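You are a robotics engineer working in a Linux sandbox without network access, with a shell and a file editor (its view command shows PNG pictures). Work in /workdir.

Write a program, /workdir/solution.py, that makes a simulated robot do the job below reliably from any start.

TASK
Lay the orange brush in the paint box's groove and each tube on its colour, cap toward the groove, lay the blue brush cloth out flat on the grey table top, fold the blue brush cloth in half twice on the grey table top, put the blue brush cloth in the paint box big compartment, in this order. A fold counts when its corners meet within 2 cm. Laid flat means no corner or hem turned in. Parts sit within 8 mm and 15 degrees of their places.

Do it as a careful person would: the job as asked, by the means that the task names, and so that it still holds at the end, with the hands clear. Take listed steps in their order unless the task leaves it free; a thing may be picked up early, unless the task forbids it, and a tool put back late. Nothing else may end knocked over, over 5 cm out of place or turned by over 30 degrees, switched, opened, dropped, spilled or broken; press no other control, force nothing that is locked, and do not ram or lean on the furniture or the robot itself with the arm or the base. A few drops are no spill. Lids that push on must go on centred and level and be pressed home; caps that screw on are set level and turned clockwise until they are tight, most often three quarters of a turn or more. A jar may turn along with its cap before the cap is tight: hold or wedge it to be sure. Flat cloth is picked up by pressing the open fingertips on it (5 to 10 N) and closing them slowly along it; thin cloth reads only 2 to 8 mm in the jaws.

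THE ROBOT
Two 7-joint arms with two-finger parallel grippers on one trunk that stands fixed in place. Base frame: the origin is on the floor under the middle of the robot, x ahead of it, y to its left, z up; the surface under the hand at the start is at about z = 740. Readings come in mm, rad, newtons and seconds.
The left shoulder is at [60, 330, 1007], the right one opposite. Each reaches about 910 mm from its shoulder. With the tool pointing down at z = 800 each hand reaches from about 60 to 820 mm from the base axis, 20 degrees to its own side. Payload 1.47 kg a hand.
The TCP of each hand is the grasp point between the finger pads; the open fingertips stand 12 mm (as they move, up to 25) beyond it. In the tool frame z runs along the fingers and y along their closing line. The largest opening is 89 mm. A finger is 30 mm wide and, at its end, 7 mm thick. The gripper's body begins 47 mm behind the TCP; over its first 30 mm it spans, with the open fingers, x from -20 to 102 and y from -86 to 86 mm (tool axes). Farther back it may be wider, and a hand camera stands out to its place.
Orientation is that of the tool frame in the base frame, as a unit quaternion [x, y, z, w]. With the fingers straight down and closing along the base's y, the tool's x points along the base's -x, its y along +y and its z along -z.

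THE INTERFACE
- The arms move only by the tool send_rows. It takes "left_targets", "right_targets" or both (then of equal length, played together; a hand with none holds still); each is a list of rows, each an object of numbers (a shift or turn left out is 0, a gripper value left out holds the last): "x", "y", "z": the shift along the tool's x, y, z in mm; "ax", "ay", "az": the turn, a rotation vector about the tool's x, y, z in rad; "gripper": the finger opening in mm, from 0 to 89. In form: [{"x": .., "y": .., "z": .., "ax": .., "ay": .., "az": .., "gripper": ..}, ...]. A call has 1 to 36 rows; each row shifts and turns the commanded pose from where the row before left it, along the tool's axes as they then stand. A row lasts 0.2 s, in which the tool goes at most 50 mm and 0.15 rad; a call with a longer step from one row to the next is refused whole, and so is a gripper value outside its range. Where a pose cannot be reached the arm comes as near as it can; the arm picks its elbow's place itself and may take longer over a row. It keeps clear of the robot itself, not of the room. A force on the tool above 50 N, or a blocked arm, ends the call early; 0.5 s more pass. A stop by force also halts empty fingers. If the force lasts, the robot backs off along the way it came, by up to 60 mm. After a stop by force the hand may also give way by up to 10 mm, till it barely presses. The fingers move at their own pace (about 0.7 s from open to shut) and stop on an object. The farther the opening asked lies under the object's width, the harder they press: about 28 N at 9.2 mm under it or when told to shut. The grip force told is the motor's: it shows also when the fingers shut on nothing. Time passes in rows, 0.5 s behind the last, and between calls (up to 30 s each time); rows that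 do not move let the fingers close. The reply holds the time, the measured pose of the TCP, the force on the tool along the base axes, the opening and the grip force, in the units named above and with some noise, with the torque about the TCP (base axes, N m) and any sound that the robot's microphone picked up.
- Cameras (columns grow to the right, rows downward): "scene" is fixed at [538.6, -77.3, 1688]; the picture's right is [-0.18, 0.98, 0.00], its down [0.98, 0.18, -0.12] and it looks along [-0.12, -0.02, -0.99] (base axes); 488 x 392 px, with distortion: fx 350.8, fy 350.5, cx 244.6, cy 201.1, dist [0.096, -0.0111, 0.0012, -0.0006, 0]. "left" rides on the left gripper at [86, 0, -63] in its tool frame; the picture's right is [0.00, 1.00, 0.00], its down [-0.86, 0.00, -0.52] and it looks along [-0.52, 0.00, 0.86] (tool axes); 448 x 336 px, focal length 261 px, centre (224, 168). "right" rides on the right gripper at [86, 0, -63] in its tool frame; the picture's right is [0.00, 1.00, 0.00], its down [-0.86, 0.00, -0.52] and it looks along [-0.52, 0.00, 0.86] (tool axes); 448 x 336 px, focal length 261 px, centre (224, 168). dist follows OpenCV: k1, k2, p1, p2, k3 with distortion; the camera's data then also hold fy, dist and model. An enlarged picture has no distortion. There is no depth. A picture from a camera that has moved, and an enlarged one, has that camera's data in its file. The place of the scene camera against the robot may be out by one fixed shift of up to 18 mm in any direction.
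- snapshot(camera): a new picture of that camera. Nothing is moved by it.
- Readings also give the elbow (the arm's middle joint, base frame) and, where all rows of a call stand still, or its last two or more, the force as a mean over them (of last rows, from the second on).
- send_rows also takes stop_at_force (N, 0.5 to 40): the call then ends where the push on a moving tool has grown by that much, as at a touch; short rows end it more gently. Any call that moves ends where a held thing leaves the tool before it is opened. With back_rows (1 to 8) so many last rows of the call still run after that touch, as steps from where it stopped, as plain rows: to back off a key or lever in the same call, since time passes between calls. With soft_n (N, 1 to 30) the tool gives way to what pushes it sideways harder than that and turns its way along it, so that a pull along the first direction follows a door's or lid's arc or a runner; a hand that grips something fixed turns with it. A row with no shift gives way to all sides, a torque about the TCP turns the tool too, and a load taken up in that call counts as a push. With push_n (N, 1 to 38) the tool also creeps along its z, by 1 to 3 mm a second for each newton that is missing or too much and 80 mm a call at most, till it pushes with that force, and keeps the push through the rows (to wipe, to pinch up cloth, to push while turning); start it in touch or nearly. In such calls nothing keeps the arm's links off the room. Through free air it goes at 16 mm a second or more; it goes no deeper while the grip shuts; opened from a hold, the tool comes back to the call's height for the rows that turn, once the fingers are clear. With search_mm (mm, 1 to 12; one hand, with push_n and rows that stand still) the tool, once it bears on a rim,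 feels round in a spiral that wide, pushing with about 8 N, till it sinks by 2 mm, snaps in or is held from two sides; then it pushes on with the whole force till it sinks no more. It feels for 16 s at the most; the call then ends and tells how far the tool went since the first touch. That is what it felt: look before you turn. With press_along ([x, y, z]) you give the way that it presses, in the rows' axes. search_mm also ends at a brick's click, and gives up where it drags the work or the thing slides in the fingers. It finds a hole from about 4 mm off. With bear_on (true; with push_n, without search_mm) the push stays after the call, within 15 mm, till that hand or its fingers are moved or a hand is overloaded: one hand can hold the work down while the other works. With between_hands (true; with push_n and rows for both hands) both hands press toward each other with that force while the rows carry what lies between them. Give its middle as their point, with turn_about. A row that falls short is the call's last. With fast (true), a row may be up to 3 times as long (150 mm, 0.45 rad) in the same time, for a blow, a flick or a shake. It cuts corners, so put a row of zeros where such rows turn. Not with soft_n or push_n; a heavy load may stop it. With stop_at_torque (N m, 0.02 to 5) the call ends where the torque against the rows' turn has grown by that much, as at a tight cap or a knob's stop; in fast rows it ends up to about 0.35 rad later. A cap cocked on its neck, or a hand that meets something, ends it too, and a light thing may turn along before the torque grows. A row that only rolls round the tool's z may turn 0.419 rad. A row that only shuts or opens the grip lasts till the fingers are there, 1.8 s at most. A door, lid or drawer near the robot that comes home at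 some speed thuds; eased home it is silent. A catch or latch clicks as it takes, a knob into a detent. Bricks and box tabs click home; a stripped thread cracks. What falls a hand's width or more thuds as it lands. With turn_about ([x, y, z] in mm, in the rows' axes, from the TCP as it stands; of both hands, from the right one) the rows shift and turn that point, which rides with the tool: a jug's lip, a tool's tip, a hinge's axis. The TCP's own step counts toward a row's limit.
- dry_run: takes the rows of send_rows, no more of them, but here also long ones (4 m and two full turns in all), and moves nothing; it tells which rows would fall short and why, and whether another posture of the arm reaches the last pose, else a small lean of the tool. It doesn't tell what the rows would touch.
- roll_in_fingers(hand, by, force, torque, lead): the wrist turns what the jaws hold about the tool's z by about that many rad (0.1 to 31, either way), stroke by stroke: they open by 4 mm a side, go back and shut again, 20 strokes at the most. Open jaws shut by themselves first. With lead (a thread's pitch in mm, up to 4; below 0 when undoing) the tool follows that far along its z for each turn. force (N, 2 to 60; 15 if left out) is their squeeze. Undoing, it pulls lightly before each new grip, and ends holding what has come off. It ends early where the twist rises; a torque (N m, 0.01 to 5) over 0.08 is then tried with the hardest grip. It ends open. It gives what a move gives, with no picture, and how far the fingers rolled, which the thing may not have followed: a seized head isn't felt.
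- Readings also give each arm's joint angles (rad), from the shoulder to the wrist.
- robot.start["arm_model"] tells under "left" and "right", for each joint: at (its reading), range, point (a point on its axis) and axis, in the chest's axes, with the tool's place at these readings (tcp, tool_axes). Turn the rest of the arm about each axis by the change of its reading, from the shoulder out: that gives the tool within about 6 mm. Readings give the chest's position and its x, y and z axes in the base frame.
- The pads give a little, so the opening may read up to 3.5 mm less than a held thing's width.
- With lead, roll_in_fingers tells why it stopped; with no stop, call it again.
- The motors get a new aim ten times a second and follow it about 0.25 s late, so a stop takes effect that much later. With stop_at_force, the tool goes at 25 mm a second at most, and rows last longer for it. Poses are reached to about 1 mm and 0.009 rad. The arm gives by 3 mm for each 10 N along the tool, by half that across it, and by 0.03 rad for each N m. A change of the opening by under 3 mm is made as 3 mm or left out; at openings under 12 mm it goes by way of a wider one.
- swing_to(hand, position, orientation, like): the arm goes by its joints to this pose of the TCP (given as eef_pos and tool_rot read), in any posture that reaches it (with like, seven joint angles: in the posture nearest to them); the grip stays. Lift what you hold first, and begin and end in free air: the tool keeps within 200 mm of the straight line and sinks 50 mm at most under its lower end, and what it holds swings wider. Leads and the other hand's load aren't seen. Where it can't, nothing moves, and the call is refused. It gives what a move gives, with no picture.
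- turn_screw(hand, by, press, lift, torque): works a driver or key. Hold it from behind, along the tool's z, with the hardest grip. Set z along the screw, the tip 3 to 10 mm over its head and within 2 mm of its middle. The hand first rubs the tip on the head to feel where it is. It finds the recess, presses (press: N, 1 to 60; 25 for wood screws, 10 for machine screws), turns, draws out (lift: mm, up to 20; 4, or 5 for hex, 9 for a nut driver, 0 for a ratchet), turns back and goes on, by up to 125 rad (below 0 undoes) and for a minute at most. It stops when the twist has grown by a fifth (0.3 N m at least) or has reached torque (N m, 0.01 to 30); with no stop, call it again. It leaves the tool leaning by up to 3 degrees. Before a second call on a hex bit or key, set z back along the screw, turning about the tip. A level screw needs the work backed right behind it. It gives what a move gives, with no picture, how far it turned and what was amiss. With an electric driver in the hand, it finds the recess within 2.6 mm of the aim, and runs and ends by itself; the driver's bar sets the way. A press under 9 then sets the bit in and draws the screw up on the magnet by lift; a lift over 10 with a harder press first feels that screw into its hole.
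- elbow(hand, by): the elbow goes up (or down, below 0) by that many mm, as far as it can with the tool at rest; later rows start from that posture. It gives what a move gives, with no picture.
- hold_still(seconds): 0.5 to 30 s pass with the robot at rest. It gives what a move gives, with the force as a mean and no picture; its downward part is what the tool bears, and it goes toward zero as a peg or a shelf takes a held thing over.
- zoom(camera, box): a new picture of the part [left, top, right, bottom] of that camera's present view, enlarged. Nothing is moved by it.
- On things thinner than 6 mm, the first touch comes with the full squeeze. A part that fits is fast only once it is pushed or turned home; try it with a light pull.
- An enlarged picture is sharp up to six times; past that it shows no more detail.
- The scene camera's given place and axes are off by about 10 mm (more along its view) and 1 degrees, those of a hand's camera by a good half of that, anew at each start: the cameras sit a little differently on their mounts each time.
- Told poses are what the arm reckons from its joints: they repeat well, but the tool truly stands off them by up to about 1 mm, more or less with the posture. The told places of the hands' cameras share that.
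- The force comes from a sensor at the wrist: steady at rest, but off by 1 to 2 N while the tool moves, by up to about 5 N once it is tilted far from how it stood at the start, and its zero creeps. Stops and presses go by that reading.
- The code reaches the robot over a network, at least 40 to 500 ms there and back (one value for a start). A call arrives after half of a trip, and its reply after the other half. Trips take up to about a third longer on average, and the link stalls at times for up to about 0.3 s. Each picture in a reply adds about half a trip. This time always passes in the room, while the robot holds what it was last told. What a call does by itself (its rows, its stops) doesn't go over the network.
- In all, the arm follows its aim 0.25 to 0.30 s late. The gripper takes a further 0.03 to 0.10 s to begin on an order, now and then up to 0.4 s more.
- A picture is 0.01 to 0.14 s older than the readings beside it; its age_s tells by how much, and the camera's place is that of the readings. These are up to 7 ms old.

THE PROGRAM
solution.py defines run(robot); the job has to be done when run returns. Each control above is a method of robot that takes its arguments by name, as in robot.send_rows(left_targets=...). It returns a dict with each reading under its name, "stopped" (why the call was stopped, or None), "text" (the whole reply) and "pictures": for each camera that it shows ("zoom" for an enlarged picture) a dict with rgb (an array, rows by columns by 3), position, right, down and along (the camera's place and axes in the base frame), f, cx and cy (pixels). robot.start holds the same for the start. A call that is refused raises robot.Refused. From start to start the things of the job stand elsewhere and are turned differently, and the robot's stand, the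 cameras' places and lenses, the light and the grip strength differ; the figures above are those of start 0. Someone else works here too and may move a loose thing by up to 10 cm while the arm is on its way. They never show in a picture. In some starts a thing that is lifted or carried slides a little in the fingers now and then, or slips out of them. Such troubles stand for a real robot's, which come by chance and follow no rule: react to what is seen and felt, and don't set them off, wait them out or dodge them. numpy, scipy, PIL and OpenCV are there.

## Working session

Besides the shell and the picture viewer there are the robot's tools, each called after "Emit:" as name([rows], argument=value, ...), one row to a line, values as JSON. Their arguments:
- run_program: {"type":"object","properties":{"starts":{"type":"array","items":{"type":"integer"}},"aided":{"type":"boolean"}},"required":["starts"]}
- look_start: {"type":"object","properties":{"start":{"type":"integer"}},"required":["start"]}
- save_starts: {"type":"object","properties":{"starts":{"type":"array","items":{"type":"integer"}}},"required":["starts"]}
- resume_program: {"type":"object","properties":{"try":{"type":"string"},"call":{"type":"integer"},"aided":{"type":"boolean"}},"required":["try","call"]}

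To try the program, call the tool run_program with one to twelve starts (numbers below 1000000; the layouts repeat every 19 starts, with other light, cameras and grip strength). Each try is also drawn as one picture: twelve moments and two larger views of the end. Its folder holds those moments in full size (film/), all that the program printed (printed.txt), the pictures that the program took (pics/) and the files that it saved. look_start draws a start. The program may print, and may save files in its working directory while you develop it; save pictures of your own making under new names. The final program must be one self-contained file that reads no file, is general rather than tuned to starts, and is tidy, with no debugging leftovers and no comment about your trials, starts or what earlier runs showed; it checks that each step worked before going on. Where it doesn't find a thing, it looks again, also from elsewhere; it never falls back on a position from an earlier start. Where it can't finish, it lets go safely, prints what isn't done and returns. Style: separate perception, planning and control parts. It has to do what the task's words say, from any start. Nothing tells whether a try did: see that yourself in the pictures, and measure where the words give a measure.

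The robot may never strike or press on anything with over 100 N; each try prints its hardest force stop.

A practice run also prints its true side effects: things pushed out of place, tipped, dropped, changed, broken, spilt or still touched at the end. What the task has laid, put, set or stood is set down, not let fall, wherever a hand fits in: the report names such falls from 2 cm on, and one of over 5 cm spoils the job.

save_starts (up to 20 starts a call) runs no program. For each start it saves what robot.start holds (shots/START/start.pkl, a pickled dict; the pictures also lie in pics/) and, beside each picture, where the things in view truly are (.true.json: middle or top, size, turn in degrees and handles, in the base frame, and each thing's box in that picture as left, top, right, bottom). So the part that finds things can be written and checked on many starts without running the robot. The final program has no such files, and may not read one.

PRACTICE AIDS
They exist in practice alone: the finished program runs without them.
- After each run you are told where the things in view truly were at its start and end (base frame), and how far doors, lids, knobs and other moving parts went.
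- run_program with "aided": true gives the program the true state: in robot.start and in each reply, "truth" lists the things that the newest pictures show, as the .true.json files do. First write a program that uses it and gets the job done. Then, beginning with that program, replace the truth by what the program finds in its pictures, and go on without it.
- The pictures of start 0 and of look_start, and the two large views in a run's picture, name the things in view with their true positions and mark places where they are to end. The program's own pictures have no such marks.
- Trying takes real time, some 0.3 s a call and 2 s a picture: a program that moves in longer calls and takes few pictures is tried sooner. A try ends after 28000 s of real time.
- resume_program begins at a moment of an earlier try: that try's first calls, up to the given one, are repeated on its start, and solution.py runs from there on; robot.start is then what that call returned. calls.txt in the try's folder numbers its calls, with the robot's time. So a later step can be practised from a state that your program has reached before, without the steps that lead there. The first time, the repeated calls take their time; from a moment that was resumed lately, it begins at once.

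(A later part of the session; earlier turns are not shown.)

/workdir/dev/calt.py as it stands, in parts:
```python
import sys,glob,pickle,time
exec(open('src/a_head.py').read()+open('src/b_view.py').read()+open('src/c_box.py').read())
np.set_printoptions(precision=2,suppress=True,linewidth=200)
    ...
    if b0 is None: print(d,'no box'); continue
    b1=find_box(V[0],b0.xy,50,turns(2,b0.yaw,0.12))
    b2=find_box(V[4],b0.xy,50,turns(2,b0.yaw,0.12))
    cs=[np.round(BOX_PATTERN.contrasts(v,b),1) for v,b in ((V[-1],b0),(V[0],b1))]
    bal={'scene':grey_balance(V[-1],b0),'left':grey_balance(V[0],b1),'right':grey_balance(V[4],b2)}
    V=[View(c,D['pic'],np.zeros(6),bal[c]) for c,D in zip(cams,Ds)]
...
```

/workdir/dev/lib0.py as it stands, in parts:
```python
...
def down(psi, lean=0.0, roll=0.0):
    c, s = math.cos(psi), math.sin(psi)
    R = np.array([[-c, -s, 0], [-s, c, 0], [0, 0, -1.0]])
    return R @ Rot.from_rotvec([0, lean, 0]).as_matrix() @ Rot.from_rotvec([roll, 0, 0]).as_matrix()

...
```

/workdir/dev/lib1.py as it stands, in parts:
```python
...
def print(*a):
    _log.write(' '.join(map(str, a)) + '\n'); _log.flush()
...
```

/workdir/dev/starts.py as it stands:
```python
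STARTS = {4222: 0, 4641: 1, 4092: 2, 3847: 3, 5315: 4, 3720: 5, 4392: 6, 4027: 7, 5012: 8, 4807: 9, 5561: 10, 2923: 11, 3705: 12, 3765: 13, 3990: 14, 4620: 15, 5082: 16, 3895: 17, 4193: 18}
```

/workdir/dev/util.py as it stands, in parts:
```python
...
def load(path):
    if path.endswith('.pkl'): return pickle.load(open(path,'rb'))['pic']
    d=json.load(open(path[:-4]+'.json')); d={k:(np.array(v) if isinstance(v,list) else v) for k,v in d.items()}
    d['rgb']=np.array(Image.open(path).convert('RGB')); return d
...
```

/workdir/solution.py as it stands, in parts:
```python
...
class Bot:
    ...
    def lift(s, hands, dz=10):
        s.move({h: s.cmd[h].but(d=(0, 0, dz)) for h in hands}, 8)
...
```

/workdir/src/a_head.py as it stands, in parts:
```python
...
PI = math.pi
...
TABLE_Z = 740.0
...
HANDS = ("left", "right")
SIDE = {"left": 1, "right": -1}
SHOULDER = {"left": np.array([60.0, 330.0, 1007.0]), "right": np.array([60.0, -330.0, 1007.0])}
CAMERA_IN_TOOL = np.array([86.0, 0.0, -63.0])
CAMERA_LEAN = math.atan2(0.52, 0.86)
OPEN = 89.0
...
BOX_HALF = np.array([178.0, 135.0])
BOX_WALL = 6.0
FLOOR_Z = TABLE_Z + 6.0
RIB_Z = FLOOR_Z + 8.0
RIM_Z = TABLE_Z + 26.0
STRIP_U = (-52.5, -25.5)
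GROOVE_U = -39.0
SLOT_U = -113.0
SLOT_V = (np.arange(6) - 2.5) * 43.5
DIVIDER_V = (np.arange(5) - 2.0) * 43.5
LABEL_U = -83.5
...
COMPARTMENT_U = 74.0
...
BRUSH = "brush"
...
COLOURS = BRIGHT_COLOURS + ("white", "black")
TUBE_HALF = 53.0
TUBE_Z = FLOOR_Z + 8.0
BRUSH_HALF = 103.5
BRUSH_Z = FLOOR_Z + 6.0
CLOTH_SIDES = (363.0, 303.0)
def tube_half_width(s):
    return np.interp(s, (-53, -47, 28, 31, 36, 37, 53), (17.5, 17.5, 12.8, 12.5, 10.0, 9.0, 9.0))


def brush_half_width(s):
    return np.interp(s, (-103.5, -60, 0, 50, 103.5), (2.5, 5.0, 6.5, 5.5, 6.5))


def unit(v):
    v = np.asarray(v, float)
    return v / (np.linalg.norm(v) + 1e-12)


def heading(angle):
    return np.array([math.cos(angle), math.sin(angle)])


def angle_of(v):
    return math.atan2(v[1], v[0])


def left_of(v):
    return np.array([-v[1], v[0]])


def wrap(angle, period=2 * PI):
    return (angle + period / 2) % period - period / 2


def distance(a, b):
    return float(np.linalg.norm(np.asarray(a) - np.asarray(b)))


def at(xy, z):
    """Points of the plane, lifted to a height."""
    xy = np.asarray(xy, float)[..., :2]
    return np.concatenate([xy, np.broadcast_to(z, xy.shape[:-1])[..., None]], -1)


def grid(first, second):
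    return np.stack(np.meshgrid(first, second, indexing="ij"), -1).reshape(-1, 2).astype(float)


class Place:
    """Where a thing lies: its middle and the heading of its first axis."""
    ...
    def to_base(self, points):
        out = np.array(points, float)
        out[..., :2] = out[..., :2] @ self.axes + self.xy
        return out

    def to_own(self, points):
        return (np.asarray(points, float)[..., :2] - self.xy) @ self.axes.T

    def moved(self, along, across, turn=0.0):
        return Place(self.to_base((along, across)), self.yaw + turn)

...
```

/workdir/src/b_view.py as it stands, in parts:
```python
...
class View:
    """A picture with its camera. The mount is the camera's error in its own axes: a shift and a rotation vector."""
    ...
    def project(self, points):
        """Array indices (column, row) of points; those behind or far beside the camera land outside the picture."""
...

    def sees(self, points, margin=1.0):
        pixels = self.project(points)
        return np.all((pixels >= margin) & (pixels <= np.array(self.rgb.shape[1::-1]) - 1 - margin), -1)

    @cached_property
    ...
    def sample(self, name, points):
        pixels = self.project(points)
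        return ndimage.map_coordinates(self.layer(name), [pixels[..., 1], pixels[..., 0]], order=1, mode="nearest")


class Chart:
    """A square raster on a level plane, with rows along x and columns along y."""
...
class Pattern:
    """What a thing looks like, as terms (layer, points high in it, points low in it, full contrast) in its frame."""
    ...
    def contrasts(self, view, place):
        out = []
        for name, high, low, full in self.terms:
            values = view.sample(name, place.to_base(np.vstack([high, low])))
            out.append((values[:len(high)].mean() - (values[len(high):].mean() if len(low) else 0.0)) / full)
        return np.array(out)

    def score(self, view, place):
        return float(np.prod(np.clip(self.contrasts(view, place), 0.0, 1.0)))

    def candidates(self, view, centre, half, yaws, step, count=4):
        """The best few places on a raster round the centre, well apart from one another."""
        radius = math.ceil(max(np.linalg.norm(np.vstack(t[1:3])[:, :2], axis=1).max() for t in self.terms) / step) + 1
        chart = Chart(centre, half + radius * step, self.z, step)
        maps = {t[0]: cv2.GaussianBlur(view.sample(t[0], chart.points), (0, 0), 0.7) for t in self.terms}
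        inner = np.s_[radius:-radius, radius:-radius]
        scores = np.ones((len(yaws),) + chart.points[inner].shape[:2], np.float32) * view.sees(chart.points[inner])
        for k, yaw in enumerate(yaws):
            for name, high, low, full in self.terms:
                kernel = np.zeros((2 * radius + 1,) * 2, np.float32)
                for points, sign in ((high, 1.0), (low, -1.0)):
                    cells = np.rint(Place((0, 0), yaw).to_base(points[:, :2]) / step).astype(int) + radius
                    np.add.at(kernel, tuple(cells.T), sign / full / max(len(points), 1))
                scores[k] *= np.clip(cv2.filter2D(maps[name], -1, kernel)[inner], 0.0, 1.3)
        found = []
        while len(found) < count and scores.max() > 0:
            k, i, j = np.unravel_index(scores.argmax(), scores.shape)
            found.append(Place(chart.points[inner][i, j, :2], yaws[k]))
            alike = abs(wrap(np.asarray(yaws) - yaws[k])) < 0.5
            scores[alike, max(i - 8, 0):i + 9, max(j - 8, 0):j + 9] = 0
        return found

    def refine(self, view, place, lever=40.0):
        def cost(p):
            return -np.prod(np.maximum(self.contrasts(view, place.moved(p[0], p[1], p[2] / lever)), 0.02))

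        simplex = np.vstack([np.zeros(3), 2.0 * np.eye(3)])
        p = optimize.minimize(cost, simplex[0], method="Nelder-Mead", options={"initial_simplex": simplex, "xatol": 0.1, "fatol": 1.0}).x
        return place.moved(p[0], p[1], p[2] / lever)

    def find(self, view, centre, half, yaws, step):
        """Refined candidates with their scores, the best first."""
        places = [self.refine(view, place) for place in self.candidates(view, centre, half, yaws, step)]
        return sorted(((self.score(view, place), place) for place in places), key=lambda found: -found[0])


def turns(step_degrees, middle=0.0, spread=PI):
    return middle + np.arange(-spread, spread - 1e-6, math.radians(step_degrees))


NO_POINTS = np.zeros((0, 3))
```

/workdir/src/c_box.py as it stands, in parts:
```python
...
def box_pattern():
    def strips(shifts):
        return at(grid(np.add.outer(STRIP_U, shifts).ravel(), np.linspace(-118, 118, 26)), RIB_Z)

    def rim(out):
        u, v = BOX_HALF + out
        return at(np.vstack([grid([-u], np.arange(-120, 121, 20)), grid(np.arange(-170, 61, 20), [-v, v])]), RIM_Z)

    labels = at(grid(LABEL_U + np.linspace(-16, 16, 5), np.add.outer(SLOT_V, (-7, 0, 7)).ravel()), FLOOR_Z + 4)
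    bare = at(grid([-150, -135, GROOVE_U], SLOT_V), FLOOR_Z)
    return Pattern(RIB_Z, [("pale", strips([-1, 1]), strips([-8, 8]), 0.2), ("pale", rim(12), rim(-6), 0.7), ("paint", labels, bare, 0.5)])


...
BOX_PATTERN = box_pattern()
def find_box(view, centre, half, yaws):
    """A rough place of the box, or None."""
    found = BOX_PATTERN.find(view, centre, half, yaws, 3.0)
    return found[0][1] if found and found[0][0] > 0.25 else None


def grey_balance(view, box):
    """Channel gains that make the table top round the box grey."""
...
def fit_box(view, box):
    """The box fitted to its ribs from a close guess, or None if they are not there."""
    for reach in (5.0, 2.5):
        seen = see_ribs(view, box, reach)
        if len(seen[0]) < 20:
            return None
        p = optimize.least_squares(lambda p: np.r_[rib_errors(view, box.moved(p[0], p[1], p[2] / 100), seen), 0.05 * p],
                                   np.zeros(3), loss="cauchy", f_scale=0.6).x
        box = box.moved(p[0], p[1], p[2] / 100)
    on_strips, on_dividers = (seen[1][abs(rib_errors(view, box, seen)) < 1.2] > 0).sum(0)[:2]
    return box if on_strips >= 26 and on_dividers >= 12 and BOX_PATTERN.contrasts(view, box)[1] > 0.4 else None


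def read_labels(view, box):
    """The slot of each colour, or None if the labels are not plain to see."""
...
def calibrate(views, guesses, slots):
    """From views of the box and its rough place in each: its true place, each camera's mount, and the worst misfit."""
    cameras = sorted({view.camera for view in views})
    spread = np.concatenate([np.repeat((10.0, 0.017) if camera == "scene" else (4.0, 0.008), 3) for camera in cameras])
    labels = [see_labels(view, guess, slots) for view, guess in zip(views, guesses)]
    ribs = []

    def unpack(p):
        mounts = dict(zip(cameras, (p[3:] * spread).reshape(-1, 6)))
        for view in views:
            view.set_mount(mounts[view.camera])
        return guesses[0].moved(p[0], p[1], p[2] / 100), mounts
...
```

```bash
cd /workdir && python - <<'E'
s=open('src/b_view.py').read()
s=s.replace("return float(np.prod(np.clip(self.contrasts(view, place), 0.0, 1.0)))","return float(np.prod(np.tanh(np.maximum(self.contrasts(view, place), 0.0))))")
s=s.replace("scores[k] *= np.clip(cv2.filter2D(maps[name], -1, kernel)[inner], 0.0, 1.3)","scores[k] *= np.tanh(np.maximum(cv2.filter2D(maps[name], -1, kernel)[inner], 0.0))")
open('src/b_view.py','w').write(s)
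s=open('src/c_box.py').read()
s=s.replace('("pale", rim(12), rim(-6), 0.7)','("pale", np.vstack([rim(4), rim(8)]), np.vstack([rim(-3), rim(-9)]), 0.8)').replace('found[0][0] > 0.25','found[0][0] > 0.2')
open('src/c_box.py','w').write(s)
s=open('dev/calt.py').read()
s=s.replace("b1=find_box(V[0],b0.xy,50,turns(2,b0.yaw,0.12))","b1=find_box(V[2],b0.xy,50,turns(2,b0.yaw,0.12))").replace("b2=find_box(V[4],b0.xy,50,turns(2,b0.yaw,0.12))","b2=b1").replace("(V[0],b1)","(V[2],b1)").replace("grey_balance(V[2],b1)","grey_balance(V[0],b1)")
open('dev/calt.py','w').write(s)
E
python dev/calt.py 2>&1 | grep -v "^ *right" | head -70
cat > src/d_parts.py <<'E'
# ---- The brush and the tubes ----

def band(along, across, z):
    """Points on both sides of a part's axis; across and z may be functions of the place along it."""
    along = np.asarray(along, float)
    across, z = (f(along) if callable(f) else np.full(len(along), f, float) for f in (across, z))
    return np.vstack([np.c_[along, across, z], np.c_[along, -across, z]])


def tube_pattern(colour):
    def axis(s):
        return TUBE_Z + 0.13 * s

    def top(s):
        return axis(s) + np.interp(s, (-53, -47, 0, 28, 31, 37, 53), (1, 1, 9, 12.5, 12.5, 9, 9))

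    def edge(along, out):
        return band(along, lambda s: tube_half_width(s) + out, axis)

    def back(along):
        return np.vstack([band(along, lambda s: k * tube_half_width(s), lambda s: top(s) - 3 * k) for k in (0.1, 0.3, 0.5)])

    body, sleeve, cap = np.arange(-49, -5, 4), np.arange(1, 26, 4), np.arange(41, 51, 3)
    white = np.vstack([edge(body, -2.0), back([-50.5, -48])])
    around = np.vstack([edge(body, 1.7), back([-55.5])])
    if colour == "white":
        terms = [("pale", white, around, 0.6),
                 ("pale", np.vstack([edge(sleeve, -2.5), edge(cap, -2.5)]), np.vstack([edge(sleeve, 4.5), edge(cap, 8.0)]), 0.5),
                 ("white", np.vstack([back(sleeve), back(cap)]), NO_POINTS, 0.6),
                 ("pale", np.vstack([back([29.5]), back([40, 43])]), back([33.5]), 0.1)]
    else:
        terms = [("pale", white, around, 0.6),
                 ("pale", back([-8, -5]), back([-0.5, 2.5]), 0.7),
                 (colour, np.vstack([back(sleeve), edge(sleeve, -2.5), back(cap)]), back([-12, -6]), 0.6),
                 ("pale", back([29.5]), np.vstack([back([25.5]), back([41])]), 0.4)]
    return Pattern(TUBE_Z + 4, terms)


def brush_pattern():
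    handle, ferrule, bristles = np.arange(-98, 48, 4), np.arange(53, 82, 4), np.arange(87, 102, 3)

    def line(along, share, out=0.0):
        return band(along, lambda s: share * brush_half_width(s) + out, BRUSH_Z)

    return Pattern(BRUSH_Z, [("orange", line(handle, 0.6), line(handle, 1.0, 2.0), 0.6),
                             ("orange", line([-101, -98, 42, 45, 47.5], 0.3), np.vstack([line([-106, -109], 0.0), line(ferrule[:3], 0.3)]), 0.6),
                             ("orange", np.vstack([line(bristles, 0.5), line(handle[::8], 0.3)]), np.vstack([line(ferrule, 0.3), line([107, 110], 0.5)]), 0.5)])


PATTERNS = {BRUSH: brush_pattern(), **{colour: tube_pattern(colour) for colour in COLOURS}}
PART_SCORE = 0.12


def find_part(view, name, centre, half, others=()):
    """The place of a part within half of the centre, or None. Places that other parts take up are passed over."""
    for score, place in PATTERNS[name].find(view, centre, half, turns(3 if name == BRUSH else 7.5), 2.0):
        if score > PART_SCORE and not any(distance(place.to_base((-28, 0)), other.to_base((-28, 0))) < 15 for other in others):
            return place
    return None


def track_part(view, name, guess):
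    """The place of a part that still lies about where it was, or None."""
    found = PATTERNS[name].find(view, guess.xy, 10.0, turns(2.5, guess.yaw, 0.2), 1.5)
    return found[0][1] if found and found[0][0] > PART_SCORE else None


E
cat > dev/partt.py <<'E'
import sys,glob,pickle,time,re
exec(''.join(open(f).read() for f in sorted(glob.glob('src/[a-d]_*.py'))))
np.set_printoptions(precision=1,suppress=True,linewidth=200)
M=pickle.load(open('v/cal.pkl','rb'))
for tag in sys.argv[1:]:
  R={}
  for d,(m,bal,y0) in M.items():
    for f in sorted(glob.glob(d+f'/p*_left_{tag}.pkl')):
        D=pickle.load(open(f,'rb')); v=View('left',D['pic'],m['left'],bal['left'])
        for t in D['truth']:
            n='brush' if t['name']=='orange brush' else t['name'].split()[0] if 'tube' in t['name'] else None
            if n is None or (tag[0]=='*' and n not in f): continue
            T=Place(t['centre'][:2],math.radians(t['yaw']))
            if not v.sees(at(T.to_base([(-53,0),(53,0)]),754)).all(): continue
            P=PATTERNS[n].refine(v,T); e=T.to_own(P.xy)
            R.setdefault(n,[]).append(np.r_[e,math.degrees(wrap(P.yaw-T.yaw)),PATTERNS[n].score(v,P)*10,PATTERNS[n].contrasts(v,P)])
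  for n,r in R.items():
    r=np.array(r); print(tag,n,len(r),'mean',r.mean(0),'sd',r.std(0)[:3],'min',r.min(0)[3:])
E
python dev/partt.py parts '*_over' '*_done' all
```

```text
011_start5 [-20.05  25.03] [1.8 0.9 1.2] [2.  0.9 0.8] [0.94 1.   1.01] [4, 4, 4, 4, 4, 2] box [-0.64 -0.22] -0.56 res 0.72 0.5s [ 3.51 -3.68  4.3 ] [ 0.26  0.26 -1.41]
013_start0 [-15.74 -30.28] [1.5 0.9 1.1] [1.8 0.7 1.1] [0.97 1.   0.99] [4, 4, 4, 4, 4, 3] box [-1.54 -0.36] -0.37 res 0.60 0.4s [0.21 0.82 6.18] [ 0.69  0.51 -0.78]
013_start10 [-26.28  14.56] [1.8 1.  1.2] [1.9 0.9 1.1] [0.98 1.   0.99] [4, 4, 4, 4, 4, 4] box [-0.92 -0.82] -0.56 res 0.46 0.5s [ 5.74  1.51 -2.46] [ 0.86 -0.22 -0.56]
013_start12 [-9.47  9.88] [2.1 1.1 1.2] [1.6 0.9 1.2] [0.99 1.   1.  ] [4, 4, 4, 4, 4, 3] box [-1.38  0.24] -0.41 res 0.64 0.4s [-3.31 -5.65 -3.05] [ 0.91  0.19 -0.  ]
013_start15 [-7.95  7.74] [1.9 0.9 1.2] [2.  0.4 1.1] [1.1  1.   0.92] [4, 3, 3, 4, 4, 2] box [-0.32 -1.24] -0.75 res 0.60 0.5s [  3.17  -7.48 -19.46] [ 0.07 -0.37 -0.48]
013_start3 [ 12.1  -12.84] [1.8 1.  1.1] [1.9 0.8 1.1] [1.02 1.   0.99] [4, 4, 4, 4, 4, 3] box [-1.83 -0.6 ] -0.33 res 0.52 0.6s [-0.62  2.35  7.36] [ 1.1  -0.04 -0.41]
013_start4 [-0.67 -2.97] [1.6 0.6 1.2] [2.2 0.6 1. ] [0.97 1.   1.03] [4, 4, 3, 4, 4, 3] box [-1.43  1.48] -0.06 res 0.85 0.5s [-3.21  2.68 -8.03] [ 0.82 -0.24 -0.18]
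013_start7 [-4.65  5.07] [1.9 1.  1.2] [1.8 0.9 0.9] [1.03 1.   0.99] [4, 4, 4, 4, 4, 3] box [-1.63  0.19] 0.06 res 0.86 0.5s [-4.4  -0.54  3.24] [ 0.43 -0.01  0.06]
013_start9 [-28.24  24.1 ] [2.1 1.  1.2] [1.7 0.8 1.2] [0.99 1.   1.01] [4, 4, 4, 4, 4, 3] box [-0.51 -0.44] -0.62 res 0.46 0.5s [-4.59 -5.12 -5.98] [ 0.11  0.22 -0.27]
parts white 9 mean [ 1.6  0.1 -1.   7.   1.3  1.4  1.7  6.1] sd [0.9 0.9 0.5] min [6.9 1.2 1.3 1.6 5.2]
parts yellow 9 mean [ 3.6  0.1 -1.4  6.8  1.3  1.4  1.6  2.3] sd [0.7 0.3 0.3] min [5.7 1.  1.  1.5 1.8]
parts red 9 mean [ 2.4  0.4 -0.7  6.6  1.   1.8  1.6  3. ] sd [0.6 0.3 0.4] min [6.1 0.9 1.6 1.6 2.8]
parts green 9 mean [2.3 0.7 0.2 6.3 1.4 1.3 1.2 2.5] sd [0.7 0.7 0.6] min [5.6 1.2 1.  1.2 2.2]
parts blue 9 mean [ 3.   0.1 -1.   7.1  1.2  1.7  1.6  2.9] sd [0.5 0.4 0.4] min [6.5 1.  1.6 1.5 2.6]
parts black 9 mean [2.7 0.6 0.  6.4 1.3 1.4 1.3 3. ] sd [0.7 0.8 0.4] min [5.8 1.1 1.2 1.1 2.6]
parts brush 4 mean [ 0.5  0.4 -0.8  2.5  0.9  0.6  0.8] sd [1.5 0.2 0.6] min [2.  0.7 0.5 0.7]
*_over brush 13 mean [-2.1 -0.3 -0.4  5.5  1.3  1.1  1.1] sd [1.2 0.6 0.5] min [4.9 1.2 0.9 1. ]
*_over black 10 mean [ 3.3 -0.1 -0.4  5.6  1.   1.4  1.3  2.7] sd [1.7 0.6 0.5] min [4.7 0.8 1.2 1.  2.3]
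*_over white 9 mean [ 1.7 -0.2 -0.5  7.2  1.3  1.5  1.7  5.9] sd [1.  0.7 0.5] min [6.7 1.1 1.4 1.7 5.4]
*_over blue 9 mean [ 4.2  0.5 -0.5  7.6  1.3  1.9  1.6  3.2] sd [0.9 0.8 0.3] min [7.4 1.2 1.8 1.6 3. ]
*_over yellow 9 mean [ 4.7  0.3 -0.7  7.6  1.3  1.9  1.6  3.2] sd [0.8 0.8 0.7] min [7.4 1.2 1.8 1.6 3. ]
*_over green 9 mean [ 3.8  0.1 -0.6  5.   1.   1.2  1.1  2.4] sd [0.8 0.7 0.4] min [4.5 0.9 1.  1.  2.2]
*_over red 9 mean [ 4.3  0.5 -0.4  7.6  1.3  1.9  1.6  3.1] sd [1.  0.8 0.7] min [7.3 1.2 1.7 1.6 3. ]
*_done black 9 mean [ 3.9  0.3 -0.4  8.4  2.1  2.   1.5  3. ] sd [0.8 0.5 0.6] min [8.2 1.9 1.9 1.4 2.8]
*_done white 9 mean [2.  0.9 0.7 8.8 2.4 2.3 1.7 5.1] sd [1.2 0.6 1. ] min [8.3 1.7 1.6 1.7 3.9]
*_done blue 9 mean [ 4.1  0.2 -1.5  8.3  2.   1.8  1.6  2.8] sd [0.8 0.4 0.4] min [8.1 1.7 1.7 1.6 2.7]
*_done yellow 9 mean [ 4.2  0.4 -0.3  8.3  2.2  1.7  1.6  2.9] sd [0.6 0.8 1. ] min [8.  1.8 1.6 1.6 2.6]
*_done red 9 mean [ 4.2  0.5 -0.7  8.3  2.1  1.7  1.6  2.9] sd [0.9 0.5 0.9] min [8.1 1.8 1.6 1.6 2.8]
*_done brush 8 mean [-2.  -0.2 -0.2  5.8  1.3  1.1  1.2] sd [1.  0.7 0.3] min [4.9 1.2 0.9 0.9]
*_done green 8 mean [ 3.8  0.5 -0.5  8.2  2.2  1.7  1.5  2.9] sd [0.7 0.3 0.6] min [7.9 1.9 1.7 1.4 2.8]
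all white 9 mean [2.8 0.7 0.6 8.9 2.  2.9 1.7 7.3] sd [1.2 0.7 0.4] min [8.3 1.5 2.3 1.7 6.6]
all yellow 9 mean [ 4.1  0.2 -1.1  7.9  1.9  1.5  1.6  2.8] sd [0.9 0.8 0.5] min [7.1 1.5 1.1 1.6 2.5]
all red 9 mean [ 4.   0.3 -0.6  8.1  1.9  1.7  1.6  3. ] sd [0.9 0.5 0.7] min [7.5 1.4 1.5 1.6 2.7]
all green 9 mean [ 3.4  0.5 -0.3  7.6  1.8  1.6  1.5  2.9] sd [0.6 0.8 0.6] min [4.8 1.  1.1 1.2 2.3]
all blue 9 mean [ 3.1  0.2 -0.4  8.1  1.8  1.7  1.6  2.9] sd [0.5 0.3 0.3] min [7.5 1.4 1.5 1.6 2.7]
all black 9 mean [ 2.7  0.  -0.3  8.3  1.9  2.   1.6  3.3] sd [0.5 0.5 0.4] min [7.8 1.5 1.8 1.5 3. ]
all brush 8 mean [-0.7  0.6 -0.7  3.1  1.1  0.6  0.9] sd [1.7 0.8 0.8] min [2.1 1.  0.5 0.8]
```

```bash
cd /workdir && python - <<'E'
s=open('src/c_box.py').read()
i=s.index('    def rim(out)'); j=s.index('RIBS = ')
s=s[:i]+'''    def side(sign, outs):
        return at(grid(np.arange(-170, 41, 15), sign * (BOX_HALF[1] + np.array(outs))), RIM_Z)

    labels = at(grid(LABEL_U + np.linspace(-16, 16, 5), np.add.outer(SLOT_V, (-7, 0, 7)).ravel()), FLOOR_Z + 4)
    bare = at(grid([-150, -135, GROOVE_U], SLOT_V), FLOOR_Z)
    return Pattern(RIB_Z, [("pale", strips([-1, 1]), strips([-8, 8]), 0.2), ("paint", labels, bare, 0.5)]
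                   + [("pale", side(sign, (4, 8, 14, 24)), side(sign, (-3, -8)), 0.5) for sign in (1, -1)])


'''+s[j:]
s=s.replace("BOX_PATTERN.contrasts(view, box)[1] > 0.4","min(BOX_PATTERN.contrasts(view, box)[2:]) > 0.25")
s=s.replace('''np.concatenate([np.repeat((10.0, 0.017) if camera == "scene" else (4.0, 0.008), 3) for camera in cameras])''','''np.tile(np.repeat((4.0, 0.008), 3), len(cameras))''')
s=s.replace("found[0][0] > 0.2 ","found[0][0] > 0.15 ")
open('src/c_box.py','w').write(s)
s=open('src/d_parts.py').read()
s=s.replace('''    body, sleeve, cap = np.arange(-49, -5, 4), np.arange(1, 26, 4), np.arange(41, 51, 3)
    white = np.vstack([edge(body, -2.0), back([-50.5, -48])])
    around = np.vstack([edge(body, 1.7), back([-55.5])])''','''    body, sleeve, cap = np.arange(-47, -2, 4), np.arange(4, 29, 4), np.arange(43, 53, 3)
    white = np.vstack([edge(body, -2.0), back([-49, -46])])
    around = np.vstack([edge(body, 1.7), back([-55.5])])''')
s=s.replace("np.vstack([back([29.5]), back([40, 43])]), back([33.5])","np.vstack([back([32.5]), back([43, 46])]), back([36.5])")
s=s.replace("back([-8, -5]), back([-0.5, 2.5])","back([-4.5, -1.5]), back([3, 6])").replace("back([-12, -6])","back([-9, -3])").replace("back([29.5]), np.vstack([back([25.5]), back([41])])","back([33]), np.vstack([back([29]), back([44])])")
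s=s.replace("(-53, -47, 0, 28, 31, 37, 53), (1, 1, 9, 12.5, 12.5, 9, 9)","(-53, -47, 0, 31, 34, 40, 53), (1, 1, 9, 12.5, 12.5, 9, 9)")
s=s.replace("np.arange(-98, 48, 4), np.arange(53, 82, 4), np.arange(87, 102, 3)","np.arange(-98, 46, 4), np.arange(51, 80, 4), np.arange(85, 101, 3)").replace("[-101, -98, 42, 45, 47.5]","[-101, -98, 40, 43, 45.5]")
open('src/d_parts.py','w').write(s)
s=open('src/a_head.py').read()
s=s.replace("(-53, -47, 28, 31, 36, 37, 53)","(-53, -47, 30, 34, 38, 39, 53)")
open('src/a_head.py','w').write(s)
s=open('src/b_view.py').read()
s=s.replace('''    def sees(self, points, margin=1.0):
        pixels = self.project(points)
        return np.all((pixels >= margin) & (pixels <= np.array(self.rgb.shape[1::-1]) - 1 - margin), -1)
''','''    def sees(self, points):
        """Which points lie in the picture, and not where a hand's open fingers show."""
        pixels = self.project(points)
        inside = np.all((pixels >= 1) & (pixels <= np.array(self.rgb.shape[1::-1]) - 2), -1)
        if self.camera in HANDS:
            beside = abs(pixels[..., 0] - self.pic["cx"]) / self.pic["f"]
            below = (pixels[..., 1] - self.pic["cy"]) / self.pic["f"]
            inside &= (beside < 0.34) | (below < np.maximum(0.09, beside - 0.55))
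        return inside
''')
open('src/b_view.py','w').write(s)
E
cat > src/e_cloth.py <<'E'
# ---- The cloth ----

NEAR_LEFT, NEAR_RIGHT, FAR_RIGHT, FAR_LEFT = range(4)


class Cloth:
    """The cloth's outline from above. Corners run near left, near right, far right, far left, as the robot sees them."""

    def __init__(self, rim, real, area):
        self.rim = rim[real]
        self.area = area
        self.whole = real.mean() > 0.97
        rough = self._widest_quadrilateral(rim)
        self.corners = np.array([self._sharpen(rough, k) for k in range(4)])
        self.centre = self.corners.mean(0)

    @staticmethod
    def _widest_quadrilateral(rim):
        hull = cv2.convexHull(rim.astype(np.float32))[:, 0].astype(float)
        corners = np.array([hull[np.linalg.norm(hull - p, axis=1).argmin()] for p in cv2.boxPoints(cv2.minAreaRect(hull.astype(np.float32)))])
        corners = corners[np.argsort([angle_of(c - corners.mean(0)) for c in corners])]
        for k in 2 * list(range(4)):
            corners[k] = hull[(hull @ left_of(corners[k - 1] - corners[(k + 1) % 4])).argmax()]
        sides = np.roll(corners, -1, 0) - corners
        return np.roll(corners, -int(np.argmin([unit(side)[1] for side in sides])), 0)

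    def _sharpen(self, rough, k):
        """Where the two hems that lead to a corner would meet."""
        normals, offsets = [], []
        for other in (rough[k - 1], rough[(k + 1) % 4]):
            own = Place(rough[k], angle_of(other - rough[k])).to_own(self.rim)
            points = self.rim[(own[:, 0] > 15) & (own[:, 0] < 85) & (abs(own[:, 1]) < 0.8 * own[:, 0]) & (abs(own[:, 1]) < 35)]
            if len(points) < 25:
                return rough[k]
            line = cv2.fitLine(points.astype(np.float32), cv2.DIST_HUBER, 1.0, 0.01, 0.01).ravel()
            normals.append(left_of(line[:2]))
            offsets.append(normals[-1] @ line[2:])
        corner = np.linalg.lstsq(normals, offsets, rcond=None)[0]
        return corner if distance(corner, rough[k]) < 40 else rough[k]

    def side(self, k):
        """From corner k to the next one."""
        return self.corners[(k + 1) % 4] - self.corners[k % 4]

    @property
    def lengths(self):
        return np.array([np.linalg.norm(self.side(k)) for k in range(4)])

    @property
    def gaps(self):
        """How far the cloth stays from each corner: much where one is turned in."""
        return np.linalg.norm(self.rim[:, None] - self.corners, axis=2).min(0)

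    def inside(self, k, along_next, along_last):
        """The point that far from corner k along its two hems."""
        return self.corners[k] + along_next * unit(self.side(k)) - along_last * unit(self.side(k - 1))

    def still_there(self, view, z=TABLE_Z + 2, slack=7.0):
        """Whether the parts of the outline that another view shows lie where they did."""
        for k in range(4):
            inward = left_of(unit(self.side(k)))
            own = Place(self.corners[k], angle_of(self.side(k))).to_own(self.rim)
            hem = self.rim[(own[:, 0] > 20) & (own[:, 0] < self.lengths[k] - 20) & (abs(own[:, 1]) < 15)]
            hem = hem[np.linalg.norm(hem - view.position[:2], axis=1) < 1.2 * (view.position[2] - z)]
            inner, outer = at(hem + slack * inward, z), at(hem - slack * inward, z)
            shown = view.sees(inner) & view.sees(outer)
            if shown.sum() > 30 and np.mean(view.sample("cloth", inner[shown]) - view.sample("cloth", outer[shown])) < 0.4:
                return False
        return True


def find_cloth(view, centre, half, z=TABLE_Z + 1):
    """The largest patch of the cloth's colour within half of the centre, or None."""
    chart = Chart(centre, half, z, max(1.0, half / 400))
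    shown = view.sees(chart.points)
    mask = ((view.sample("cloth", chart.points) > 0.5) & shown).astype(np.uint8)
    for operation, mm in ((cv2.MORPH_OPEN, 3), (cv2.MORPH_CLOSE, 13)):
        size = 2 * int(mm / 2 / chart.step) + 1
        mask = cv2.morphologyEx(mask, operation, cv2.getStructuringElement(cv2.MORPH_ELLIPSE, (size, size)))
    contours = cv2.findContours(mask, cv2.RETR_EXTERNAL, cv2.CHAIN_APPROX_NONE)[0]
    contour = max(contours, key=cv2.contourArea, default=None)
    area = 0.0 if contour is None else cv2.contourArea(contour) * chart.step ** 2
    if area < 0.1 * np.prod(CLOTH_SIDES):
        return None
    cells = contour[:, 0, ::-1]
    real = ndimage.binary_erosion(shown, iterations=3)[tuple(cells.T)]
    return Cloth(chart.xy(cells), real, area) if real.any() else None


class Eyes:
    """The cameras, with what has been learnt of their mounts and their colour casts."""

    def __init__(self, robot):
        self.robot = robot
        self.mounts = {camera: np.zeros(6) for camera in HANDS + ("scene",)}
        self.balances = {camera: np.ones(3) for camera in self.mounts}

    def view(self, camera, pic):
        return View(camera, pic, self.mounts[camera], self.balances[camera])

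    def look(self, camera):
        return self.view(camera, self.robot.snapshot(camera=camera)["pictures"][camera])

    def balanced(self, view, box):
        """Takes the camera's colour cast from the table round the box, and gives the view without it."""
        self.balances[view.camera] = self.balances[view.camera] * grey_balance(view, box)
        return self.view(view.camera, view.pic)


E
cat > src/f_plan.py <<'E'
# ======================================================================================================================
# Planning
# ======================================================================================================================

HOVER_Z = TABLE_Z + 125.0
TRAVEL_Z = TABLE_Z + 260.0


def lean_matrix(lean):
    return Rotation.from_rotvec([lean[1], -lean[0], 0.0]).as_matrix()


class Pose:
    """A pose of the TCP. The yaw is the heading of the tool's -x with the fingers down, counted on through full turns
    as the wrist does; the lean is the way and angle by which the fingers point off the vertical."""

    def __init__(self, p, yaw, lean=(0.0, 0.0), opening=None):
        self.p = np.array(p, float)
        self.yaw = float(yaw)
        self.lean = np.array(lean, float)
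        self.opening = opening

    @property
    def axes(self):
        c, s = heading(self.yaw)
        return lean_matrix(self.lean) @ np.array([[-c, -s, 0.0], [-s, c, 0.0], [0.0, 0.0, -1.0]])

    def at_height(self, z, opening=None):
        return Pose(at(self.p, z), self.yaw, self.lean, opening)

    def raised(self, dz, opening=None):
        return self.at_height(self.p[2] + dz, opening)

    def toward(self, other, share):
        return Pose(self.p + (other.p - self.p) * share, self.yaw + (other.yaw - self.yaw) * share,
                    self.lean + (other.lean - self.lean) * share, other.opening)


def finger_length(opening):
    """How far the fingertips stand beyond the TCP; they swing on links, and reach farthest when nearly shut."""
    return math.sqrt(55.0 ** 2 - (opening / 2 - 9) ** 2) - 30.04


def wrist_middle(hand, xy):
    """The yaw in the middle of the wrist's range, which is a little under a full turn wide."""
    return angle_of(np.asarray(xy)[:2] - SHOULDER[hand][:2]) + SIDE[hand] * PI


def wrist_yaw(hand, xy, yaw):
    middle = wrist_middle(hand, xy)
    return middle + wrap(yaw - middle)


def reach_lean(hand, p):
    """The least outward lean of the fingers with which the arm reaches a point."""
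    out = np.asarray(p)[:2] - SHOULDER[hand][:2]
    for lean in np.arange(0.0, 1.0, 0.02):
        c, s = heading(lean)
        if math.hypot(np.linalg.norm(out) - 247 * s - 76 * c, p[2] + 247 * c - 76 * s - SHOULDER[hand][2]) < 638:
            break
    return unit(out) * lean


def air_pose(hand, xy, z, yaw, opening=None):
    return Pose(at(xy, z), yaw, reach_lean(hand, at(xy, z)), opening)


def tip_pose(hand, xy, z, yaw, span, lean=(0.0, 0.0), opening=None):
    """The pose that has the middle of the fingertips, span apart, over xy and their lowest edge at z."""
    pose = Pose((0, 0, 0), yaw, reach_lean(hand, at(xy, z + 24)) + lean, opening)
    axes = pose.axes
    pose.p = at(xy, z + abs(axes[2, 0]) * 15 + abs(axes[2, 1]) * (span / 2 + 7)) - axes[:, 2] * finger_length(span)
    return pose


def camera_pose(hand, xy, height, yaw=PI, lean=CAMERA_LEAN):
    """The pose that has the hand's camera that high over a point of the table; at the full lean it looks straight down."""
    pose = Pose((0, 0, 0), wrist_yaw(hand, xy, yaw), -heading(yaw) * lean, OPEN)
    pose.p = at(xy, TABLE_Z + height) - pose.axes @ CAMERA_IN_TOOL
    return pose


def rest_pose(hand, yaw=None):
    """Out of the other hand's way and of the cameras' view."""
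    xy = SHOULDER[hand][:2] + (270, 230 * SIDE[hand])
    middle = wrist_middle(hand, xy)
    return Pose(at(xy, TRAVEL_Z), middle if yaw is None else np.clip(yaw, middle - 2.6, middle + 2.6), opening=OPEN)


def calibration_poses(hand, box):
    """Views of the labels from different heights and sides, after the one from straight above."""
    def over(u, v, height, turn, lean):
        return camera_pose(hand, box.to_base((u, v)), height, box.yaw + turn, lean)

    if hand == "left":
        return [over(-75, -60, 240, PI / 2, 0.25), over(-20, 0, 190, PI, 0.0), over(-75, 60, 240, -PI / 2, 0.25)]
    return [over(-75, 40, 240, -PI / 2, 0.25)]


# ---- The brush and the tubes ----

def part_goal(name, place, box, slots):
    if name == BRUSH:
        return box.moved(GROOVE_U, 0, PI / 2 if wrap(place.yaw - box.yaw) > 0 else -PI / 2)
    return box.moved(SLOT_U, SLOT_V[slots[name]])


def part_shape(name):
    """Half length, half width along the axis, and height of the axis when the part lies on the box's floor."""
    return (BRUSH_HALF, brush_half_width, BRUSH_Z) if name == BRUSH else (TUBE_HALF, tube_half_width, TUBE_Z)


def part_points(name, place, shrink=2.0):
    half, width, _ = part_shape(name)
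    along = np.arange(-half + shrink, half - shrink, 2.0)
    return place.to_base(np.vstack([np.c_[along, share * np.maximum(width(along) - shrink, 0)] for share in (-1, -0.5, 0, 0.5, 1)]))


def box_height(box, points):
    """The height of the box's top surface, or of the table, at points of the plane."""
    u, v = box.to_own(points).T
    out = np.maximum(abs(u) - BOX_HALF[0], abs(v) - BOX_HALF[1])
    rib = (abs(u[:, None] - STRIP_U).min(1) < 1.5) | ((u < STRIP_U[0]) & (abs(v[:, None] - DIVIDER_V).min(1) < 1.5))
    return np.select([out > 0, out > -BOX_WALL, rib], [TABLE_Z, RIM_Z, RIB_Z], FLOOR_Z)


def part_height(name, place, rise, points):
    """The height of a part's top at points of the plane; rise is how far it lies above the box's floor."""
    half, width, z = part_shape(name)
    along, across = place.to_own(points).T
    axis, radius = (z, width(along)) if name == BRUSH else (z + 0.13 * along, np.interp(along, (-47, 0, 34, 40), (1, 9, 12.5, 9)))
    top = axis + rise + radius * np.sqrt(np.maximum(1 - (across / width(along)) ** 2, 0))
    return np.where((abs(along) < half) & (abs(across) < width(along)), top, TABLE_Z)


class Layout:
    """The box and the parts in and round it, as a height map."""

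    def __init__(self, box, parts, on_top):
        self.box = box
        self.parts = {}
        self.rises = {}
        for name in sorted(parts, key=lambda name: name == on_top):
            self.rises[name] = np.percentile(self.height(part_points(name, parts[name], 4.0)), 98) - FLOOR_Z
            self.parts[name] = parts[name]

    def height(self, points, without=None):
        tops = [part_height(name, place, self.rises[name], points) for name, place in self.parts.items() if name != without]
        return np.max([box_height(self.box, points)] + tops, 0)

    def is_free(self, name, place):
        """Whether no other part takes up that place."""
        points = part_points(name, place, 4.0)
        return np.mean(self.height(points, name) > box_height(self.box, points)) < 0.02

    def is_covered(self, name):
        points = part_points(name, self.parts[name], 4.0)
        return any(np.mean(part_height(other, self.parts[other], 0, points) > TABLE_Z) > 0.02
                   for other in self.parts if self.rises[other] > self.rises[name] + 4)

    def lowest_tips(self, name, grip, opening, margin):
        """How low the fingertips can go at a grip. A finger is 7 mm thick at its end, and thicker from 8 mm up."""
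        lowest = []
        for thickness, above in ((7.0, 0.0), (12.0, 8.0)):
            across = np.linspace(opening / 2, opening / 2 + thickness + margin, 8)
            points = grip.to_base(grid(np.linspace(-15 - margin, 15 + margin, 17), np.r_[across, -across]))
            lowest.append(self.height(points, name).max() + 1.5 - above)
        return max(lowest)


class Transfer:
    """How a part is taken and laid down: the grip's place along it, the opening, and the two poses."""

    def __init__(self, take, lay, opening, width, carry_z):
        self.take, self.lay = take, lay
        self.opening, self.width = opening, width
        self.carry_z = carry_z


def plan_transfer(hand, name, layout, goal):
    """The best way to bring a part to its goal, or None where the fingers have no room."""
    _, half_width, axis_z = part_shape(name)
    place, rise = layout.parts[name], layout.rises[name]
    if name == BRUSH:
        alongs, plays, deep = (0, 15, -15, 30, -30), (7, 5), axis_z - 2.5 + rise
    else:
        alongs, plays, deep = (16, 8, 24, 0, -8, 50), (12, 8, 5), axis_z - 2.0 + rise
    options = []
    for along in alongs:
        width = 2 * float(half_width(along - 15 if along > 40 else along))
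        lay = min(lay_options(name, layout, goal, along, width), key=lambda option: option[0])
        for play in plays:
            for shift in (0.0, -0.25, 0.25, -0.45, 0.45):
                grip = place.moved(along, shift * play)
                tips = max(deep, layout.lowest_tips(name, grip, width + play, 1.5))
                if tips - deep > (3.5 if name == BRUSH else 9.0):
                    continue
                cost = 0.15 * abs(along - alongs[0]) + 0.5 * (plays[0] - play) + 3 * abs(shift) + (tips - deep) + lay[0]
                options += [(cost + flip, grip, tips, lay, width + play, width, flip) for flip in (0.0, PI)]
    for _, grip, tips, (_, spot, lay_tips), opening, width, flip in sorted(options, key=lambda option: option[0]):
        yaws = [wrist_yaw(hand, p.xy, p.yaw + PI + flip) for p in (grip, spot)]
        if all(abs(yaw - wrist_middle(hand, p.xy)) < PI - 0.2 for yaw, p in zip(yaws, (grip, spot))):
            length = finger_length(width)
            take = air_pose(hand, grip.xy, tips + length, yaws[0])
            lay = air_pose(hand, spot.xy, max(lay_tips, tips - rise + 1.0) + length, yaws[1])
            return Transfer(take, lay, opening, width, take.p[2] + max(32.0 - rise, 12.0))
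    return None


def lay_options(name, layout, goal, along, width):
    """(cost, place of the grip, fingertip height): beside a wall the part is turned a little to make room for a finger."""
    for aside in (0.0, 5.0, -5.0):
        spot = goal.moved(along, aside, aside / (TUBE_HALF + 16) if name != BRUSH else 0.0)
        tips = max(RIB_Z + 1.5, layout.lowest_tips(name, spot, width + 4, 0.3))
        yield 0.4 * abs(aside) + tips - RIB_Z, spot, tips


# ---- The cloth ----

def covers_box(cloth, box, margin=10.0):
    return bool(np.any(np.all(abs(box.to_own(cloth.rim)) < BOX_HALF + margin, axis=1)))


def tracks_off_box(cloth, box):
    """For each hand, where it presses on the cloth beyond the box and where it slides to, so that the cloth comes off."""
    own = box.to_own(cloth.corners)
    aside = np.clip(cloth.centre[1] - 60, -100, 90) - cloth.centre[1]
    tracks = {}
    for hand, near, far in (("left", NEAR_LEFT, FAR_LEFT), ("right", NEAR_RIGHT, FAR_RIGHT)):
        hem = own[far] - own[near]
        press = own[near] + hem * max(BOX_HALF[0] + 69 - own[near][0], 25) / hem[0] - SIDE[hand] * 45 * left_of(unit(hem))
        tracks[hand] = list(box.to_base([press, press + (max(BOX_HALF[0] + 52 - own[near][0], 0), aside)]))
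    return tracks


def folding_place(box):
    """The middle of the flat cloth's near hem: to the right of the box, where both hands reach all of the cloth."""
    y = box.to_base(BOX_HALF * [(1, -1), (-1, -1)])[:, 1].min() - 43 - CLOTH_SIDES[1] / 2
    return np.array([260.0 if y < -230 else 280.0, y])


def bezier(points, count):
    points, order = np.array(points, float), len(points) - 1
    return [sum(math.comb(order, i) * t ** i * (1 - t) ** (order - i) * points[i] for i in range(order + 1)) for t in np.linspace(0, 1, count)]


def tracks_to_spread(cloth, goal):
    """For each hand, a track from a near corner: round the box, then straight toward the robot, which draws the cloth flat."""
    left, right = cloth.inside(NEAR_LEFT, 22, 20), cloth.inside(NEAR_RIGHT, 20, 22)
    start, end = (left + right) / 2, goal + (20, 0)
    bend = (start[0], end[1] - np.clip(start[1] - end[1], -10, 10))
    middles = bezier([start, bend, bend, (max(start[0] - 60, end[0]), end[1])], 5) + [end]
    spans = np.linspace(distance(left, right) / 2, CLOTH_SIDES[1] / 2 - 22.5, len(middles))
    angles = np.linspace(angle_of(left - right), PI / 2, len(middles))
    return {hand: [m + SIDE[hand] * s * heading(a) for m, s, a in zip(middles, spans, angles)] for hand in HANDS}


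class Pinch:
    """A hem taken with one finger on the table just outside it and the other on the cloth, bite inside it."""

    def __init__(self, hand, hem, inward, bite, opening, layers, near_yaw, still=1.0):
        self.hand, self.inward, self.bite, self.opening, self.layers, self.still = hand, inward, bite, opening, layers, still
        self.middle = hem + inward * (bite - opening / 2)
        self.yaw = near_yaw + wrap(angle_of(inward) - PI / 2 - near_yaw, PI)

    def pose(self, opening, dz=0.0):
        """While the fingers shut, the hand follows so that the finger on the cloth stays where it is."""
        xy = self.middle + self.inward * (self.opening - max(opening, 6.0)) / 2 * self.still
        return tip_pose(self.hand, xy, TABLE_Z + 1 + self.layers + dz, self.yaw, self.opening, opening=opening)

    def closing(self):
        poses = [self.pose(opening) for opening in np.r_[np.linspace(self.opening, 0, 9), 0, 0]]
        return [pose.at_height(poses[0].p[2], pose.opening) for pose in poses]

    def fold_over(self, goal, height, lean, short, low):
        """The arc that brings the pinched hem onto the goal, and the way out from under it."""
        start = self.middle + self.inward * (self.opening - 6.0) / 2 * self.still
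        end = goal - self.inward * (short + (self.opening - 6.0) / 2 * (1 - self.still))
        arc = []
        for degrees in (25, 50, 70, 90, 110, 130, 155, 180):
            c, s = heading(math.radians(degrees))
            share = (1 - c) / 2
            arc.append(tip_pose(self.hand, start + (end - start) * share, TABLE_Z + low + height * s, self.yaw, 6, -self.inward * lean * share))
        steps = ((3, 0, 14, 1.0), (12, 0.5, 30, 0.8), (22, 1, 45, 0.6), (40, 3, 45, 0.4), (57, 28, 45, 0.2), (40, 90, 45, 0.0))
        out = [tip_pose(self.hand, end + self.inward * on, TABLE_Z + low + up, self.yaw, opening, -self.inward * lean * share, opening)
               for on, up, opening, share in steps]
        return arc, out


FOLD1 = dict(inset=35, bite=40, opening=49, still=1.0, height=110, lean=0.0, short=37, low=7)
FOLD2 = dict(inset=98, bite=44, opening=56, still=1.0, height=110, lean=0.6, short=42, low=10)


def first_fold(cloth):
    """The far hem goes onto the near one, with a hand near each corner: (pinch, arc, way out) for each."""
    F = FOLD1
    inward = unit(cloth.side(FAR_LEFT) - cloth.side(NEAR_RIGHT))
    plans = []
    for hand, yaw in (("left", 1.5 * PI), ("right", -0.5 * PI)):
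        offset = SIDE[hand] * (cloth.lengths[FAR_RIGHT] / 2 - F["inset"])
        hem = cloth.corners[[FAR_LEFT, FAR_RIGHT]].mean(0) + offset * unit(cloth.side(FAR_RIGHT))
        goal = cloth.corners[[NEAR_LEFT, NEAR_RIGHT]].mean(0) - offset * unit(cloth.side(NEAR_LEFT))
        pinch = Pinch(hand, hem, inward, F["bite"], F["opening"], 1, yaw, F["still"])
        plans.append((pinch, *pinch.fold_over(goal, F["height"], F["lean"], F["short"], F["low"])))
    return plans


def second_fold(cloth):
    """Both layers of the left hem go onto the right one, taken in the middle by one hand."""
    F = FOLD2
    inward = unit(cloth.side(NEAR_LEFT) - cloth.side(FAR_RIGHT))
    hem, goal = cloth.inside(NEAR_LEFT, 0, F["inset"]), cloth.inside(NEAR_RIGHT, F["inset"], 0)
    pinch = Pinch("right", hem, inward, F["bite"], F["opening"], 2, -PI, F["still"])
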